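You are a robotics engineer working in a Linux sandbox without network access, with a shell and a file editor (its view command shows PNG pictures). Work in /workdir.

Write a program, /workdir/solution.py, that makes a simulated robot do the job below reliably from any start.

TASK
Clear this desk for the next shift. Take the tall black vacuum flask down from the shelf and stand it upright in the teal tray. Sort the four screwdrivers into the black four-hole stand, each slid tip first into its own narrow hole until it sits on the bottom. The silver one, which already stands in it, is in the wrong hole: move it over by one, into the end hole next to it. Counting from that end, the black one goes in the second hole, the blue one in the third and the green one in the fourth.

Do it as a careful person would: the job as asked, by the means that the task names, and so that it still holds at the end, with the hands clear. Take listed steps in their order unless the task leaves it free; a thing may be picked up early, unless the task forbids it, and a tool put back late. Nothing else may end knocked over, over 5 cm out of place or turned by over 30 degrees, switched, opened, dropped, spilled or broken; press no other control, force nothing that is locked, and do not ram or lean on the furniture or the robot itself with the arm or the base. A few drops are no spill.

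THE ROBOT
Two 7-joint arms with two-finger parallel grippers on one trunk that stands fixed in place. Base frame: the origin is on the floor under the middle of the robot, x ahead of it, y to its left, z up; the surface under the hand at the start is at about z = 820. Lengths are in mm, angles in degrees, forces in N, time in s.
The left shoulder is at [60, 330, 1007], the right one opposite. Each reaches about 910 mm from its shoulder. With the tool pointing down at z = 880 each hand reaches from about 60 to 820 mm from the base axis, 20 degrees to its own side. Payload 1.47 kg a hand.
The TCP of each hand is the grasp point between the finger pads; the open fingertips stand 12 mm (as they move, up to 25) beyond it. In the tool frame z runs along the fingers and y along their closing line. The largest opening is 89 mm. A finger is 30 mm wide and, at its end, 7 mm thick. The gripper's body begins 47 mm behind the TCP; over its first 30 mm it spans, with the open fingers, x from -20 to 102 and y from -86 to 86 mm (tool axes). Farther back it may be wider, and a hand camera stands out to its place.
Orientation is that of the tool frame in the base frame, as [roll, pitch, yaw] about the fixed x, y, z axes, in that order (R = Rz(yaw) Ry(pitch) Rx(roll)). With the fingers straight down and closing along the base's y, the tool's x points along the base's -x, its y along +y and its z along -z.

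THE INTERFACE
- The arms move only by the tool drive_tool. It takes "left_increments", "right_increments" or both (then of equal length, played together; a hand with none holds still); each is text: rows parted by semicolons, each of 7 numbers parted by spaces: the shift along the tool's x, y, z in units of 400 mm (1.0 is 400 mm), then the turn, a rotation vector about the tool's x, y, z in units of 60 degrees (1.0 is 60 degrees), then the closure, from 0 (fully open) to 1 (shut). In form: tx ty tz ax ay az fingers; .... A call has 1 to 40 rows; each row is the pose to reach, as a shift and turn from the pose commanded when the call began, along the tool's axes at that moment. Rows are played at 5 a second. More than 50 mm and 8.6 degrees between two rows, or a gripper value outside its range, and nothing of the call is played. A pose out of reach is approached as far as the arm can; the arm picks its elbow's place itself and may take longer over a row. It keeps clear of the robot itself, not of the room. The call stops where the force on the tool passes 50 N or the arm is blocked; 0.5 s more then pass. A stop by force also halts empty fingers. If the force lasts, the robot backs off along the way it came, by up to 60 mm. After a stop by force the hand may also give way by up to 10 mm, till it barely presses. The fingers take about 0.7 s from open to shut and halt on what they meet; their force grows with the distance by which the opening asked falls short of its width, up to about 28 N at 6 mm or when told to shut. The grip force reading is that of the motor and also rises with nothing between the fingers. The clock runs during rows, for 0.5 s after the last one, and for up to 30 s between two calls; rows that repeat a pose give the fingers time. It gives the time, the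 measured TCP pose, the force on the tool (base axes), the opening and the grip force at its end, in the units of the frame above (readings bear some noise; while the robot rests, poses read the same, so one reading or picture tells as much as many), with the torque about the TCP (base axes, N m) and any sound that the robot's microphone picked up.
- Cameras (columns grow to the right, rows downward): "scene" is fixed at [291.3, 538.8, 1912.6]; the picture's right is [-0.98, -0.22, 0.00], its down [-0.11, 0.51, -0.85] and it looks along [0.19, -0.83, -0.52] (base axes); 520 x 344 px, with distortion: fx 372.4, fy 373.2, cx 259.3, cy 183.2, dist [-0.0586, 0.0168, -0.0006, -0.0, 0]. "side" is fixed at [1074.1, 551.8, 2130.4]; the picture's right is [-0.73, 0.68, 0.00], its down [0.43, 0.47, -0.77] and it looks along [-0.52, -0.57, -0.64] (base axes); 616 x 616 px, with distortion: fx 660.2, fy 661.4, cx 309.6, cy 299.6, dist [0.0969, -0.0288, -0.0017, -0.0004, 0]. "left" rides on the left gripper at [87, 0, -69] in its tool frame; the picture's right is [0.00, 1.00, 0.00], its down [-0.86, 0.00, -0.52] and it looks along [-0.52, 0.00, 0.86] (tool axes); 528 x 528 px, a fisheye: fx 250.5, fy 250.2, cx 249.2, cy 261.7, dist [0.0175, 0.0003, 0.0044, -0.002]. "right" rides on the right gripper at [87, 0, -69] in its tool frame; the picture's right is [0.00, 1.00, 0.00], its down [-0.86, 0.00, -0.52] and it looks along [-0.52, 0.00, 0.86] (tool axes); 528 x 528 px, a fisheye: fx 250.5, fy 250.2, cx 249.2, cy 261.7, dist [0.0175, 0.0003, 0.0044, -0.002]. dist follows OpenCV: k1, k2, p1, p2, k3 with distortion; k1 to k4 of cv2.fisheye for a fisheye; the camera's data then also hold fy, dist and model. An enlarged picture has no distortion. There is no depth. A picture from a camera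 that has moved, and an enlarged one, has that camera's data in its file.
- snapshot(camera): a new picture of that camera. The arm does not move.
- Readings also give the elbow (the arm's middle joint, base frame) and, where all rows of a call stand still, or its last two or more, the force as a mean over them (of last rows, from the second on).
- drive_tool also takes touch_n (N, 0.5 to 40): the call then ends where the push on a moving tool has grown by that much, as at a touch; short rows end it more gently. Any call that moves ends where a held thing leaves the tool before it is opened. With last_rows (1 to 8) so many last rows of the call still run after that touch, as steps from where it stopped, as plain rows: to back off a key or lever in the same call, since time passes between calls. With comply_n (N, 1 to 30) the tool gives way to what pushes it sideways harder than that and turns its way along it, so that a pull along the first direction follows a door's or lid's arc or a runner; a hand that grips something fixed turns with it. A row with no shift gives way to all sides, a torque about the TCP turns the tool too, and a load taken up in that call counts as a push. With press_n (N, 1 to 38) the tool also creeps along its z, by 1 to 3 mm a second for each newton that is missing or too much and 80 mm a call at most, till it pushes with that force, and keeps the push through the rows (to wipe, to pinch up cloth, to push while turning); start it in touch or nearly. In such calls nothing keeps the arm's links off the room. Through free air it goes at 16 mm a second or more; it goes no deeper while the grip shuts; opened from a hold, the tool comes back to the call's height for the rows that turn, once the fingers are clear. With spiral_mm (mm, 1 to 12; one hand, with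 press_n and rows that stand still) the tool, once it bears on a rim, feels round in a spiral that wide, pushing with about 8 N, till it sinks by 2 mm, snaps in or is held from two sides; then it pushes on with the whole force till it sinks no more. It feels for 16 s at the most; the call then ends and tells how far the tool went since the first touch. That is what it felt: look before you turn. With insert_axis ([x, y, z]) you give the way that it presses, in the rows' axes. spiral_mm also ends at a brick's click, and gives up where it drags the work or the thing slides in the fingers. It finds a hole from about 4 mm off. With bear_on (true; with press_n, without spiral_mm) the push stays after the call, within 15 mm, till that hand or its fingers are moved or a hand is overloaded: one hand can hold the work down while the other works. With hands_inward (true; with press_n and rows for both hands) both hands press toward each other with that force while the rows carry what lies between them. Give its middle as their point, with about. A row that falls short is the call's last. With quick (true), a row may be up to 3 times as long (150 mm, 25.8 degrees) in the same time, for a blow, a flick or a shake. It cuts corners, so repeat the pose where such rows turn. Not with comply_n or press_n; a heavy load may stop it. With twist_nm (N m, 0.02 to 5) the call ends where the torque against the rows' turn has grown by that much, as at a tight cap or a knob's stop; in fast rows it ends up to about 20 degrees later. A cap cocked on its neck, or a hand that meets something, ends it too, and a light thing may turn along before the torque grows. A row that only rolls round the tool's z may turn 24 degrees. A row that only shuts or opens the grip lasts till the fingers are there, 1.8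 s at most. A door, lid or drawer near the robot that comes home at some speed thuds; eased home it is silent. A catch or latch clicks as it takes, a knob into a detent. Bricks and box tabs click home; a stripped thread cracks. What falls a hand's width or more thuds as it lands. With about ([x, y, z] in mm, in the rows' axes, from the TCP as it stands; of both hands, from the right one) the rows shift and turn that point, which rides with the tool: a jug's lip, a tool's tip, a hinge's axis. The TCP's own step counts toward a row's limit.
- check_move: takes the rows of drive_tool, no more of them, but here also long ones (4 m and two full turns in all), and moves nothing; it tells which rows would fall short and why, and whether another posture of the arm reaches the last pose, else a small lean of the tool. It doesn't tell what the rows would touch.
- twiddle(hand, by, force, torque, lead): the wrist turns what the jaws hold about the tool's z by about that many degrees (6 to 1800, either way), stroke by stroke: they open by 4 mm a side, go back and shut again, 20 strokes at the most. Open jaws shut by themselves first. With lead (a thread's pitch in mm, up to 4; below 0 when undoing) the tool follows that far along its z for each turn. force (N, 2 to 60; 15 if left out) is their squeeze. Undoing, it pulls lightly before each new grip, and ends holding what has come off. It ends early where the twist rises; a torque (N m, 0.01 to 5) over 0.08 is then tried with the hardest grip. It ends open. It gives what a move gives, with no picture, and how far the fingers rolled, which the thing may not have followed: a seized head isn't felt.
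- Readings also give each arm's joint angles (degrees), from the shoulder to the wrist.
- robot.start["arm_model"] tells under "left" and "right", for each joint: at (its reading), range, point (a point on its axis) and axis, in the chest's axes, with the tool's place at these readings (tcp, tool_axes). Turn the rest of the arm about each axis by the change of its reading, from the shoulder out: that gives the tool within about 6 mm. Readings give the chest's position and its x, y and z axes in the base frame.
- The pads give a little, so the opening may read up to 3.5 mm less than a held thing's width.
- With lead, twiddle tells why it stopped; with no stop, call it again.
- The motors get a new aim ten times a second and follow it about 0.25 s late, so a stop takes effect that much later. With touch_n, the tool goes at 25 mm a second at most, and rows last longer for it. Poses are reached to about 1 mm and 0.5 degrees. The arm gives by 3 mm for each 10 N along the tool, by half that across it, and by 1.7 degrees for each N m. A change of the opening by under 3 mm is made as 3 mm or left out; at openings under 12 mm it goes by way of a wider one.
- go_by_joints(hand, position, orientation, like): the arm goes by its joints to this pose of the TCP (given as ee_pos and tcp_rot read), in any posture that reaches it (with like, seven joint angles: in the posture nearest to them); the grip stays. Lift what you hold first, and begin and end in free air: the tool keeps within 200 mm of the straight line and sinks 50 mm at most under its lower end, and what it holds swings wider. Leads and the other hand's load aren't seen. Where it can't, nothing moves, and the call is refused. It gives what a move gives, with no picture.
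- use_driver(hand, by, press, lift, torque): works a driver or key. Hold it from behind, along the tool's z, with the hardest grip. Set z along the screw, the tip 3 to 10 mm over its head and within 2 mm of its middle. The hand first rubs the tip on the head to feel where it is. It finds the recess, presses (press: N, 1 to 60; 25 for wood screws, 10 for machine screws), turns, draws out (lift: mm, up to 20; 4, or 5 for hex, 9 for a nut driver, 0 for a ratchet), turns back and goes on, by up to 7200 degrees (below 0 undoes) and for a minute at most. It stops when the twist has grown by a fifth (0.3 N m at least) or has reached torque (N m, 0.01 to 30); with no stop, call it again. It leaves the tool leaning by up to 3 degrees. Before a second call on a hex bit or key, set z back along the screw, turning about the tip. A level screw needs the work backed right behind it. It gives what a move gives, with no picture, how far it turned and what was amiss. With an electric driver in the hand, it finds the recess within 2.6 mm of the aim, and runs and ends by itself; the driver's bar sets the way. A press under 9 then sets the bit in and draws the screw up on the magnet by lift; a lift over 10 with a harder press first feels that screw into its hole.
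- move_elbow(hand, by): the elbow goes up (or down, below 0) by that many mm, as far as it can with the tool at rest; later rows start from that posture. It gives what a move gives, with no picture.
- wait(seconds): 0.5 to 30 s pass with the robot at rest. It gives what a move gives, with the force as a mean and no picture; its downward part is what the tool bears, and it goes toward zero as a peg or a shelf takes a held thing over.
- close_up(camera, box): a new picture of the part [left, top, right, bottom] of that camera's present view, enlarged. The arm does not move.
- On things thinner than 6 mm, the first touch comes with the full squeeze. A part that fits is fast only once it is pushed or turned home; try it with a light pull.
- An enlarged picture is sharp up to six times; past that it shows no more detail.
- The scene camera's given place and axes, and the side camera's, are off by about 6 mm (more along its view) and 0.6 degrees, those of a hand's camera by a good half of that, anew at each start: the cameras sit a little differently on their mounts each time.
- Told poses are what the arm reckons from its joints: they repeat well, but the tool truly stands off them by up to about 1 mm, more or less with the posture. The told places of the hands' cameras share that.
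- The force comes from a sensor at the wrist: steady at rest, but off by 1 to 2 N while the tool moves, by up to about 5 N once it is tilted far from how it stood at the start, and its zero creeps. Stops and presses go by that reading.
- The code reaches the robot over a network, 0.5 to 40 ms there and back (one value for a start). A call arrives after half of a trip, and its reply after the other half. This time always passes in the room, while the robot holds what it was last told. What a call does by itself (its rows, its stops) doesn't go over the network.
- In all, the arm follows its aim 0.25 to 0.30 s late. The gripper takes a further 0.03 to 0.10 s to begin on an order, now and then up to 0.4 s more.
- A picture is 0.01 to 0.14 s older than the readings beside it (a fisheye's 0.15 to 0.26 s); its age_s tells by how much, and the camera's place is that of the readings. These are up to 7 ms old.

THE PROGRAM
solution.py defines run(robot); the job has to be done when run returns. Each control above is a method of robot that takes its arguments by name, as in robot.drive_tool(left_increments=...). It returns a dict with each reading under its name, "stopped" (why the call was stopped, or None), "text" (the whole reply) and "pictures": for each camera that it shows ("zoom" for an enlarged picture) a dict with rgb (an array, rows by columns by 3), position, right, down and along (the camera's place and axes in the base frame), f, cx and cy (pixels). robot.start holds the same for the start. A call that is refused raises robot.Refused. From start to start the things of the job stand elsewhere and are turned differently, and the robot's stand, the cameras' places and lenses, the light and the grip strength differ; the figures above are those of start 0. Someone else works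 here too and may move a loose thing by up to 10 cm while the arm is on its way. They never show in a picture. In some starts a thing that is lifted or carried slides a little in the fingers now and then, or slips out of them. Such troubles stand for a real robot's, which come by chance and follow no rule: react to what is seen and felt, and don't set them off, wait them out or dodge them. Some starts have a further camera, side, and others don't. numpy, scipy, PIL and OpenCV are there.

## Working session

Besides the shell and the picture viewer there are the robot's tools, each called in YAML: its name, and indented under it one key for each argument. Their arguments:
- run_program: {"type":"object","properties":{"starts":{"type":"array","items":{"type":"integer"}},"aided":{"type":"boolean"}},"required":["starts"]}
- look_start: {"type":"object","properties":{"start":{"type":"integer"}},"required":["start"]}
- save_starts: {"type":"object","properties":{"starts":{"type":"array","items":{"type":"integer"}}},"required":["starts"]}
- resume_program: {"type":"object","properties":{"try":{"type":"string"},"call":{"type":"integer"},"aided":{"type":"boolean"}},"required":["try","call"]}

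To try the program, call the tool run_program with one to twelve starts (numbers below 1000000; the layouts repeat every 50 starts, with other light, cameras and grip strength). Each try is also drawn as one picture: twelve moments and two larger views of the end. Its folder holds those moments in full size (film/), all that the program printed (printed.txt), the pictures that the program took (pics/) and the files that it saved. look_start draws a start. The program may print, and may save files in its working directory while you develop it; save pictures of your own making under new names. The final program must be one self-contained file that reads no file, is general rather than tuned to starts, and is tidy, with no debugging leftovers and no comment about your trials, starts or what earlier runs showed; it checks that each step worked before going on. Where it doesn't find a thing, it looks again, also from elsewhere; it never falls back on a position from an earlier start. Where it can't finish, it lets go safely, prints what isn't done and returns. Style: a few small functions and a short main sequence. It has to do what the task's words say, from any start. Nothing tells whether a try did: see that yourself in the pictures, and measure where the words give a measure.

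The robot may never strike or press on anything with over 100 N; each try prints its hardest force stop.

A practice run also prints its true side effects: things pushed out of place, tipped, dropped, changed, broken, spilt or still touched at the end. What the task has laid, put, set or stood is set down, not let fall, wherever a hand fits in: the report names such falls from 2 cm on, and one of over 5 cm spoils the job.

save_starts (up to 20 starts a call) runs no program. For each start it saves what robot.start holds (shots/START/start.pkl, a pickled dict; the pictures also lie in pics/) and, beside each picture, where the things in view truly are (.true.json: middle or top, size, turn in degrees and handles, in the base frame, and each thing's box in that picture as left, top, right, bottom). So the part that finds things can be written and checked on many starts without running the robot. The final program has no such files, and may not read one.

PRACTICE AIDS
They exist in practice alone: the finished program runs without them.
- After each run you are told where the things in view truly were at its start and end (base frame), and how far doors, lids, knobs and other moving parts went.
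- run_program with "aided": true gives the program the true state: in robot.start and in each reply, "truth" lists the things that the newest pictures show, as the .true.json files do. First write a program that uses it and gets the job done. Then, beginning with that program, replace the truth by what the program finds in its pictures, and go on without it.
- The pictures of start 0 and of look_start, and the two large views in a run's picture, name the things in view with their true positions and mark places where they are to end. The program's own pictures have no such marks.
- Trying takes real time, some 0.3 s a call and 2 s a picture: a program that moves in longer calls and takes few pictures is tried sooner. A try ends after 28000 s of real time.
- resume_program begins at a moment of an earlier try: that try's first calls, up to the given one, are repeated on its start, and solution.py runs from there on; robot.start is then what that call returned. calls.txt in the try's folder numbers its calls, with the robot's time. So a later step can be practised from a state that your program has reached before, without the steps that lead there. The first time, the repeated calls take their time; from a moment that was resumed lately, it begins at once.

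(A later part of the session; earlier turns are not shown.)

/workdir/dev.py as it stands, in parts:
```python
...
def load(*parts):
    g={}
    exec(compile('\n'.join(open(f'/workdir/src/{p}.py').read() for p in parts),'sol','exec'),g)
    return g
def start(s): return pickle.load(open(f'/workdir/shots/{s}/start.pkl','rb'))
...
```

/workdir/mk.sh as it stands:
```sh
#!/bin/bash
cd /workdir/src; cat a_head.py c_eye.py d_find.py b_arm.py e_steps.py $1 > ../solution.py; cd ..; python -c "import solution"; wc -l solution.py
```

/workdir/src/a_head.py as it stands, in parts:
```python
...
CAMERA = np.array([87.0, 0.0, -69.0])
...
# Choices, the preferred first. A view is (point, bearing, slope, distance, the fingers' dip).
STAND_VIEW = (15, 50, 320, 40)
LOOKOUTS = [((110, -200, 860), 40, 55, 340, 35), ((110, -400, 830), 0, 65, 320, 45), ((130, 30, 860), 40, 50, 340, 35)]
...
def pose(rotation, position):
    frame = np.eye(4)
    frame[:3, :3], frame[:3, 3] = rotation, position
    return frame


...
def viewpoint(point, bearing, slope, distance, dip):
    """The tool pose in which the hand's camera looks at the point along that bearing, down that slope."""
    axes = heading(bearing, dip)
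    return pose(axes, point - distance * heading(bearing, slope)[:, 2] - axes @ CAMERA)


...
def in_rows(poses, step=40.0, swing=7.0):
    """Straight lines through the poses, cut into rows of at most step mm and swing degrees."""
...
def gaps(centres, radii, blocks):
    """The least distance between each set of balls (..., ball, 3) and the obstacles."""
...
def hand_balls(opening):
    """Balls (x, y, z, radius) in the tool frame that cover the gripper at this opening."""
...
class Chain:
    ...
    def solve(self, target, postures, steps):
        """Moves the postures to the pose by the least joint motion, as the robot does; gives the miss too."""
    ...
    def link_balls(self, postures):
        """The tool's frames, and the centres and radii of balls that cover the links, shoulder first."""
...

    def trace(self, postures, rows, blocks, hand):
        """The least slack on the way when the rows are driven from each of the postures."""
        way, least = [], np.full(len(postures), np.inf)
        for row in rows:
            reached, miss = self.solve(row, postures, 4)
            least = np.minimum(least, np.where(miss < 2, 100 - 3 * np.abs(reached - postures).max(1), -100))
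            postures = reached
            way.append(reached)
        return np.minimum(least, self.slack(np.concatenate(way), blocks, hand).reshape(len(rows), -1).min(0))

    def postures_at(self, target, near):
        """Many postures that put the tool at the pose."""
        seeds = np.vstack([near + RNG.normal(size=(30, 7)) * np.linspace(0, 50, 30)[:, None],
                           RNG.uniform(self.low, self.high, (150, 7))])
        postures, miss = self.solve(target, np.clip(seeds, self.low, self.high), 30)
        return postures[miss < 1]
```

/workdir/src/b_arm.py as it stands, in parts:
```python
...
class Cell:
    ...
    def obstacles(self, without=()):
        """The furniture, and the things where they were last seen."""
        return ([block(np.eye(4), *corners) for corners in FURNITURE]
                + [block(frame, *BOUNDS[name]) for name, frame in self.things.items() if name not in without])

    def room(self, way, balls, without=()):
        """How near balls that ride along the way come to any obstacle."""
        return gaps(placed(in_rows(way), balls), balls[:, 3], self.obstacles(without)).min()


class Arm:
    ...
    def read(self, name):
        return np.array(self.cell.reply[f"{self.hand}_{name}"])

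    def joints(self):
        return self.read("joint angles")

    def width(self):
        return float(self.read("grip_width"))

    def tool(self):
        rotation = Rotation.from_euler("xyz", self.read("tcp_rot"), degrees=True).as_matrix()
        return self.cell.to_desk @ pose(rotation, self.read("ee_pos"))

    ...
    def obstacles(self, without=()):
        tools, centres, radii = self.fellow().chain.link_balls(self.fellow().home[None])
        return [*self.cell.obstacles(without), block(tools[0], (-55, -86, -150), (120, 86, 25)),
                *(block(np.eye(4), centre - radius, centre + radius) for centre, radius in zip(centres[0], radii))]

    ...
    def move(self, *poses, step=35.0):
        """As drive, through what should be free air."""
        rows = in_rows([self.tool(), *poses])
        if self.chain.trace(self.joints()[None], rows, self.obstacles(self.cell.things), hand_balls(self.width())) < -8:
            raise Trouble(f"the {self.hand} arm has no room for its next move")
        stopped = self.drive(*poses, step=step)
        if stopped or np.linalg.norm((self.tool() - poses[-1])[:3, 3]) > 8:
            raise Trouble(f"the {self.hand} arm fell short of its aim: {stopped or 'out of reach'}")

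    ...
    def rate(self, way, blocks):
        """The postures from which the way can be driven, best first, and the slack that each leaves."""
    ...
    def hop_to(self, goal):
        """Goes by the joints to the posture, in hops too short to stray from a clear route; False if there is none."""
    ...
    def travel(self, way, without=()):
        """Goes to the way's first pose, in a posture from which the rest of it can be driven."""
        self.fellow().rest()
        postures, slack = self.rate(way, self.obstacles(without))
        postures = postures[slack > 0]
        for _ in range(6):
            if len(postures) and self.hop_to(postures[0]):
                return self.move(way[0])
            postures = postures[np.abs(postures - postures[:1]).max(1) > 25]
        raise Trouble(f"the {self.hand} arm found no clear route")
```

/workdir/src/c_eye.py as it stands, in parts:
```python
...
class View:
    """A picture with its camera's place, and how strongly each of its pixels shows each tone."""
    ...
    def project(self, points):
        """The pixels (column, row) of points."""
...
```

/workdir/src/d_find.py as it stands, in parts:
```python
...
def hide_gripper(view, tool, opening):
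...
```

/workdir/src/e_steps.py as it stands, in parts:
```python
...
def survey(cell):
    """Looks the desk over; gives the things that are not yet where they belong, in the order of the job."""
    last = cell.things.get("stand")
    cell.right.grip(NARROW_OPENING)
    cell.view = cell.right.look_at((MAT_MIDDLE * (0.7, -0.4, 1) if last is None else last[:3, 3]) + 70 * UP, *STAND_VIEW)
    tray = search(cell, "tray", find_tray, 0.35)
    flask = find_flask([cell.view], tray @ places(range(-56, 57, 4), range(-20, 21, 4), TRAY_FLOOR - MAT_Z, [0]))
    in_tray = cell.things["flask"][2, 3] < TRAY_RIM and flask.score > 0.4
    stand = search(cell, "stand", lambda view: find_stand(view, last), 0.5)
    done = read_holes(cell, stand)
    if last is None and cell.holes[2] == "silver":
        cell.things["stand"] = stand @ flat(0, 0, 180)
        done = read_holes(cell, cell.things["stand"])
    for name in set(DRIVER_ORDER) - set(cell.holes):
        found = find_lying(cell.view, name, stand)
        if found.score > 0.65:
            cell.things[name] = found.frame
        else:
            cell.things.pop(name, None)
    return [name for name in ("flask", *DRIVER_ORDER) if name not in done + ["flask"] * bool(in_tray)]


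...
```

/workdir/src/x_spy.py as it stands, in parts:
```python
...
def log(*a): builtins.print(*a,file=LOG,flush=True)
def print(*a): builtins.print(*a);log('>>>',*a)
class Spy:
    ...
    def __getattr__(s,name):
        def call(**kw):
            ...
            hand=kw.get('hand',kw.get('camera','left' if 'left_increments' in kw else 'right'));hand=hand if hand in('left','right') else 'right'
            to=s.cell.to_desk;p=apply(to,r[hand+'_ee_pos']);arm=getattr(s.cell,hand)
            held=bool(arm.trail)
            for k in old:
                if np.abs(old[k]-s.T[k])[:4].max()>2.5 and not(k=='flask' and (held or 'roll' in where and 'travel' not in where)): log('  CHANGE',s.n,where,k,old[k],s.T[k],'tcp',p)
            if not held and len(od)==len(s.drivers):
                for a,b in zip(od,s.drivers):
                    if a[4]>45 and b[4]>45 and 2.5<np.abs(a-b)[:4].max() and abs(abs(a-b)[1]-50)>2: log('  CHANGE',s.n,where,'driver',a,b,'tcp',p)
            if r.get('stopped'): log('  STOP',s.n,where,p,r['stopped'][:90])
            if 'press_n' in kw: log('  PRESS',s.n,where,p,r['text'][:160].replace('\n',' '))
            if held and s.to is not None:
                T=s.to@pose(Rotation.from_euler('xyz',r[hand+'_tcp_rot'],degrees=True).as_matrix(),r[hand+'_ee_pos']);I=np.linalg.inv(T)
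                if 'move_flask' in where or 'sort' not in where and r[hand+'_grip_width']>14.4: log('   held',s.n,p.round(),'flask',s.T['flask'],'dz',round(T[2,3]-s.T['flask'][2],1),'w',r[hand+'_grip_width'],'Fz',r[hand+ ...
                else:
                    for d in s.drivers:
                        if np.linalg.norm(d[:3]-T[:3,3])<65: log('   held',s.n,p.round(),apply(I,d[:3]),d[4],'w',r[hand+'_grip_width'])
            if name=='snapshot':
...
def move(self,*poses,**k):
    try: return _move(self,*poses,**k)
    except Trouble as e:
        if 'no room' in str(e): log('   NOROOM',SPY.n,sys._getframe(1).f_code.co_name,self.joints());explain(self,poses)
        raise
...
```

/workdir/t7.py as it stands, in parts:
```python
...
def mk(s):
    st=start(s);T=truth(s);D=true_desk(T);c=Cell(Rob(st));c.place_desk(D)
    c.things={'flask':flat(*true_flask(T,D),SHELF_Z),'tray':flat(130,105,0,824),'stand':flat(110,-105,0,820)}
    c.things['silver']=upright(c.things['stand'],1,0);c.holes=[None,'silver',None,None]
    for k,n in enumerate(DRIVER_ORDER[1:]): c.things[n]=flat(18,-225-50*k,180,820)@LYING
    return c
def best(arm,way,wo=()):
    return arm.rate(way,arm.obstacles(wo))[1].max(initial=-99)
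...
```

```bash
cd /workdir; cat > t11.py <<'E'
import pickle,glob,re,sys
for d in sorted(sum([glob.glob(f'runs/{r}_start*') for r in sys.argv[1:]],[])):
    P=pickle.load(open(d+'/pics.pkl','rb'))
    F=[p[3]['right_grasp_force'] for p in P if 'slide_in' in p[0]]
    L=open(d+'/log.txt').read()
    fl=re.findall(r'flask \[[^\]]* ([\d.]+) *\] dz ([\d.]+)',L)
    dr=re.findall(r'held \d+ \[[^\]]*\] \[ *(\S+) +(\S+) +(\S+) *\] (\S+)',L)
    dr=[tuple(map(float,x)) for x in dr];dr=[x for x in dr if abs(x[1])<2.5 and x[2]<40 and x[3]<10]
    print(d[5:],F[:2],' '.join(f'{b}/{a}' for a,b in fl),'| driver x',sorted({round(x[0]) for x in dr}),'tilt',max(x[3] for x in dr))
E
python t11.py 017 018
```

```text
017_start0 [27.8, 27.9] 131.4/1. 131.7/1. 130.4/0. | driver x [-42, -41, -36, -35] tilt 2.0
017_start1 [27.9, 27.6] 132.3/2. 138.5/2. 137.3/1. | driver x [-41, -40, -36, -34] tilt 1.0
017_start11 [27.8, 27.5] 129.3/1. 134.4/1. 133.6/0. 129.1/1. 128.8/1. 126.9/0. 129.9/1. 134.4/1. 133.0/0. | driver x [-41, -40, -36, -35] tilt 2.0
017_start3 [28.0, 28.0] 132.4/2. 131.8/1. 131.5/1. | driver x [-40, -39, -35, -34] tilt 1.0
017_start4 [27.3, 27.0] 132.3/2. 139.8/7. 138.8/6. | driver x [-42, -41, -40, -39, -35, -34] tilt 2.0
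017_start5 [23.4, 23.6] 131.4/2. 139.0/1. 137.7/0. | driver x [-41, -40, -39, -36, -35] tilt 2.0
017_start6 [27.9, 27.4] 131.7/1. 136.6/1. 135.7/0. | driver x [-41, -40, -35] tilt 1.0
017_start7 [28.1, 28.2] 132.2/2. 132.8/1. 131.4/0. | driver x [-41, -40, -39, -38, -35, -34] tilt 2.0
018_start10 [28.2, 27.3] 132.1/1. 137.3/1. 136.4/0. | driver x [-40, -33] tilt 2.0
018_start12 [23.4, 22.8] 131.4/1. 139.0/5. 138.3/4. | driver x [-40, -39, -36, -35] tilt 2.0
018_start13 [24.6, 25.4] 129.3/1. 128.4/1. 127.8/0. 132.7/2. 132.5/1. 131.7/0. | driver x [-41, -40, -35, -34, -33] tilt 2.0
018_start14 [26.0, 25.7] 131.1/1. 131.4/1. 130.6/0. | driver x [-42, -41, -40, -36, -35] tilt 1.0
018_start23 [27.9, 28.1] 127.4/2. 130.8/1. 129.6/0. 140.2/2. 138.2/1. 137.1/0. | driver x [-42, -41, -40, -39, -37, -36, -35] tilt 1.0
018_start3 [27.9, 27.9] 132.5/2. 132.7/1. 132.7/0. | driver x [-41, -40, -39, -34, -33] tilt 1.0
018_start7 [27.7, 28.4] 132.5/1. 132.6/1. 132.1/0. | driver x [-41, -40, -39, -38, -36] tilt 2.0
018_start8 [27.5, 27.9] 131.6/1. 131.5/1. 130.1/0. | driver x [-41, -40, -34] tilt 1.0
018_start9 [22.8, 23.1] 132.3/1. 131.5/1. 130.5/0. | driver x [-42, -41, -36] tilt 2.0
```

```bash
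cd /workdir; cat > t12.py <<'E'
from t7 import *
for V in ((15,50,320,40),(15,47,340,45),(15,45,330,42),(15,50,320,52),(25,45,340,42),(5,45,330,42),(15,42,330,38)):
    out=[]
    for s in (0,3,5,8,11):
        c=mk(s);c.reply=dict(c.reply,right_grip_width=29);a=c.right
        w=[viewpoint(np.array((110,-105,890)),*V)];out.append((round(best(a,w)),round(c.room(w,hand_balls(30)))))
    T=w[0];al=np.arctan2(.52,.857);M=pose(np.array([[0,1,0],[-np.cos(al),0,-np.sin(al)],[-np.sin(al),0,np.cos(al)]]).T,CAMERA)
    v=View(start(0)['pictures']['right'],np.eye(4));v.frame=T@M;hide_gripper(v,T,29)
    import cv2
    dist=cv2.distanceTransform((v.shown>.5).astype(np.uint8),cv2.DIST_L2,3)
    pts=np.array([(-24,-225,826),(-24,-275,826),(-24,-325,826),(120,105,1040),(230,170,849),(30,170,849)],float);u=v.project(pts).round().astype(int)
    print(V,out,[(int(a),int(b),int(dist[b,a])) for a,b in u])
E
python t12.py
```

```text
(15, 50, 320, 40) [(67, 180), (43, 180), (31, 180), (43, 180), (100, 180)] [(313, 306, 0), (349, 315, 21), (382, 322, 20), (72, 63, 0), (128, 118, 73), (73, 202, 80)]
(15, 47, 340, 45) [(73, 195), (38, 195), (23, 195), (52, 195), (100, 195)] [(311, 266, 18), (346, 275, 40), (378, 284, 54), (77, 36, 0), (130, 90, 53), (77, 171, 69)]
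(15, 45, 330, 42) [(63, 180), (37, 180), (14, 180), (23, 180), (100, 180)] [(314, 274, 12), (351, 284, 41), (384, 293, 48), (76, 37, 0), (129, 97, 58), (74, 177, 69)]
(15, 50, 320, 52) [(75, 190), (47, 190), (35, 190), (57, 190), (100, 190)] [(313, 255, 30), (348, 265, 46), (380, 274, 65), (58, 18, 0), (122, 68, 31), (69, 158, 55)]
(25, 45, 340, 42) [(52, 178), (-4, 178), (-7, 178), (18, 178), (100, 178)] [(291, 280, 3), (326, 295, 14), (360, 310, 25), (101, 25, 0), (152, 84, 60), (87, 153, 67)]
(5, 45, 330, 42) [(79, 196), (47, 196), (50, 196), (61, 196), (96, 196)] [(333, 262, 33), (368, 265, 66), (399, 268, 78), (57, 53, 0), (110, 113, 57), (67, 203, 74)]
(15, 42, 330, 38) [(55, 170), (25, 170), (-1, 170), (36, 170), (100, 170)] [(316, 280, 10), (354, 289, 42), (388, 297, 46), (81, 41, 0), (131, 105, 65), (74, 182, 72)]
```

```bash
cd /workdir; python - <<'E'
p='/workdir/src/a_head.py';s=open(p).read()
s=s.replace("STAND_VIEW = (15, 50, 320, 40)","STAND_VIEW = (8, 47, 330, 44)")
old=s[s.index("    def trace(self"):s.index("    def postures_at")]
new='''    def follow(self, postures, rows):
        """What becomes of the postures at each of the rows, and the slack left by the pace of the joints."""
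        way, ease = [], np.full(len(postures), np.inf)
        for row in rows:
            reached, miss = self.solve(row, postures, 4)
            ease = np.minimum(ease, np.where(miss < 2, 100 - 3 * np.abs(reached - postures).max(1), -100))
            postures = reached
            way.append(reached)
        return np.concatenate(way), ease

    def trace(self, postures, rows, blocks, hand):
        """The least slack on the way when the rows are driven from each of the postures."""
        way, ease = self.follow(postures, rows)
        return np.minimum(ease, self.slack(way, blocks, hand).reshape(len(rows), -1).min(0))

'''
s=s.replace(old,new);open(p,'w').write(s)
p='/workdir/src/b_arm.py';s=open(p).read()
s=s.replace('''        rows = in_rows([self.tool(), *poses])
        if self.chain.trace(self.joints()[None], rows, self.obstacles(self.cell.things), hand_balls(self.width())) < -8:
''','''        _, centres, radii = self.chain.link_balls(self.chain.follow(self.joints()[None], in_rows([self.tool(), *poses]))[0])
        if gaps(centres[:, 3:], radii[3:], self.obstacles(self.cell.things)).min() < -8:
''')
s=s.replace('''        postures, slack = self.rate(way, self.obstacles(without))
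        postures = postures[slack > 0]
        for _ in range(6):
            if len(postures) and self.hop_to(postures[0]):
                return self.move(way[0])
''','''        blocks, balls = self.obstacles(without), hand_balls(self.width())
        postures, slack = self.rate(way, blocks)
        postures = postures[slack > 0]
        for _ in range(6):
            if len(postures) and self.hop_to(postures[0]) and self.chain.trace(self.joints()[None], in_rows(way), blocks, balls) > 0:
                return self.move(way[0])
''')
open(p,'w').write(s)
p='/workdir/src/e_steps.py';s=open(p).read()
s=s.replace("flask.score > 0.4\n    stand","flask.score > 0.3\n    stand")
open(p,'w').write(s)
p='/workdir/src/x_spy.py';s=open(p).read()
s=s.replace("            if r.get('stopped'):","""            if name=='go_by_joints' and np.abs(np.array(kw['like'])-r[hand+'_joint angles']).max()>10: log('  OFF',s.n,where,np.array(kw['like']).round(),np.array(r[hand+'_joint angles']).round(),'slack',arm.chain.slack(np.array([kw['like'],r[hand+'_joint angles']]),arm.obstacles(),hand_balls(29),True).round())
            if r.get('stopped'):""")
open(p,'w').write(s)
E
./mk.sh x_spy.py
```

```text
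1171 solution.py
```

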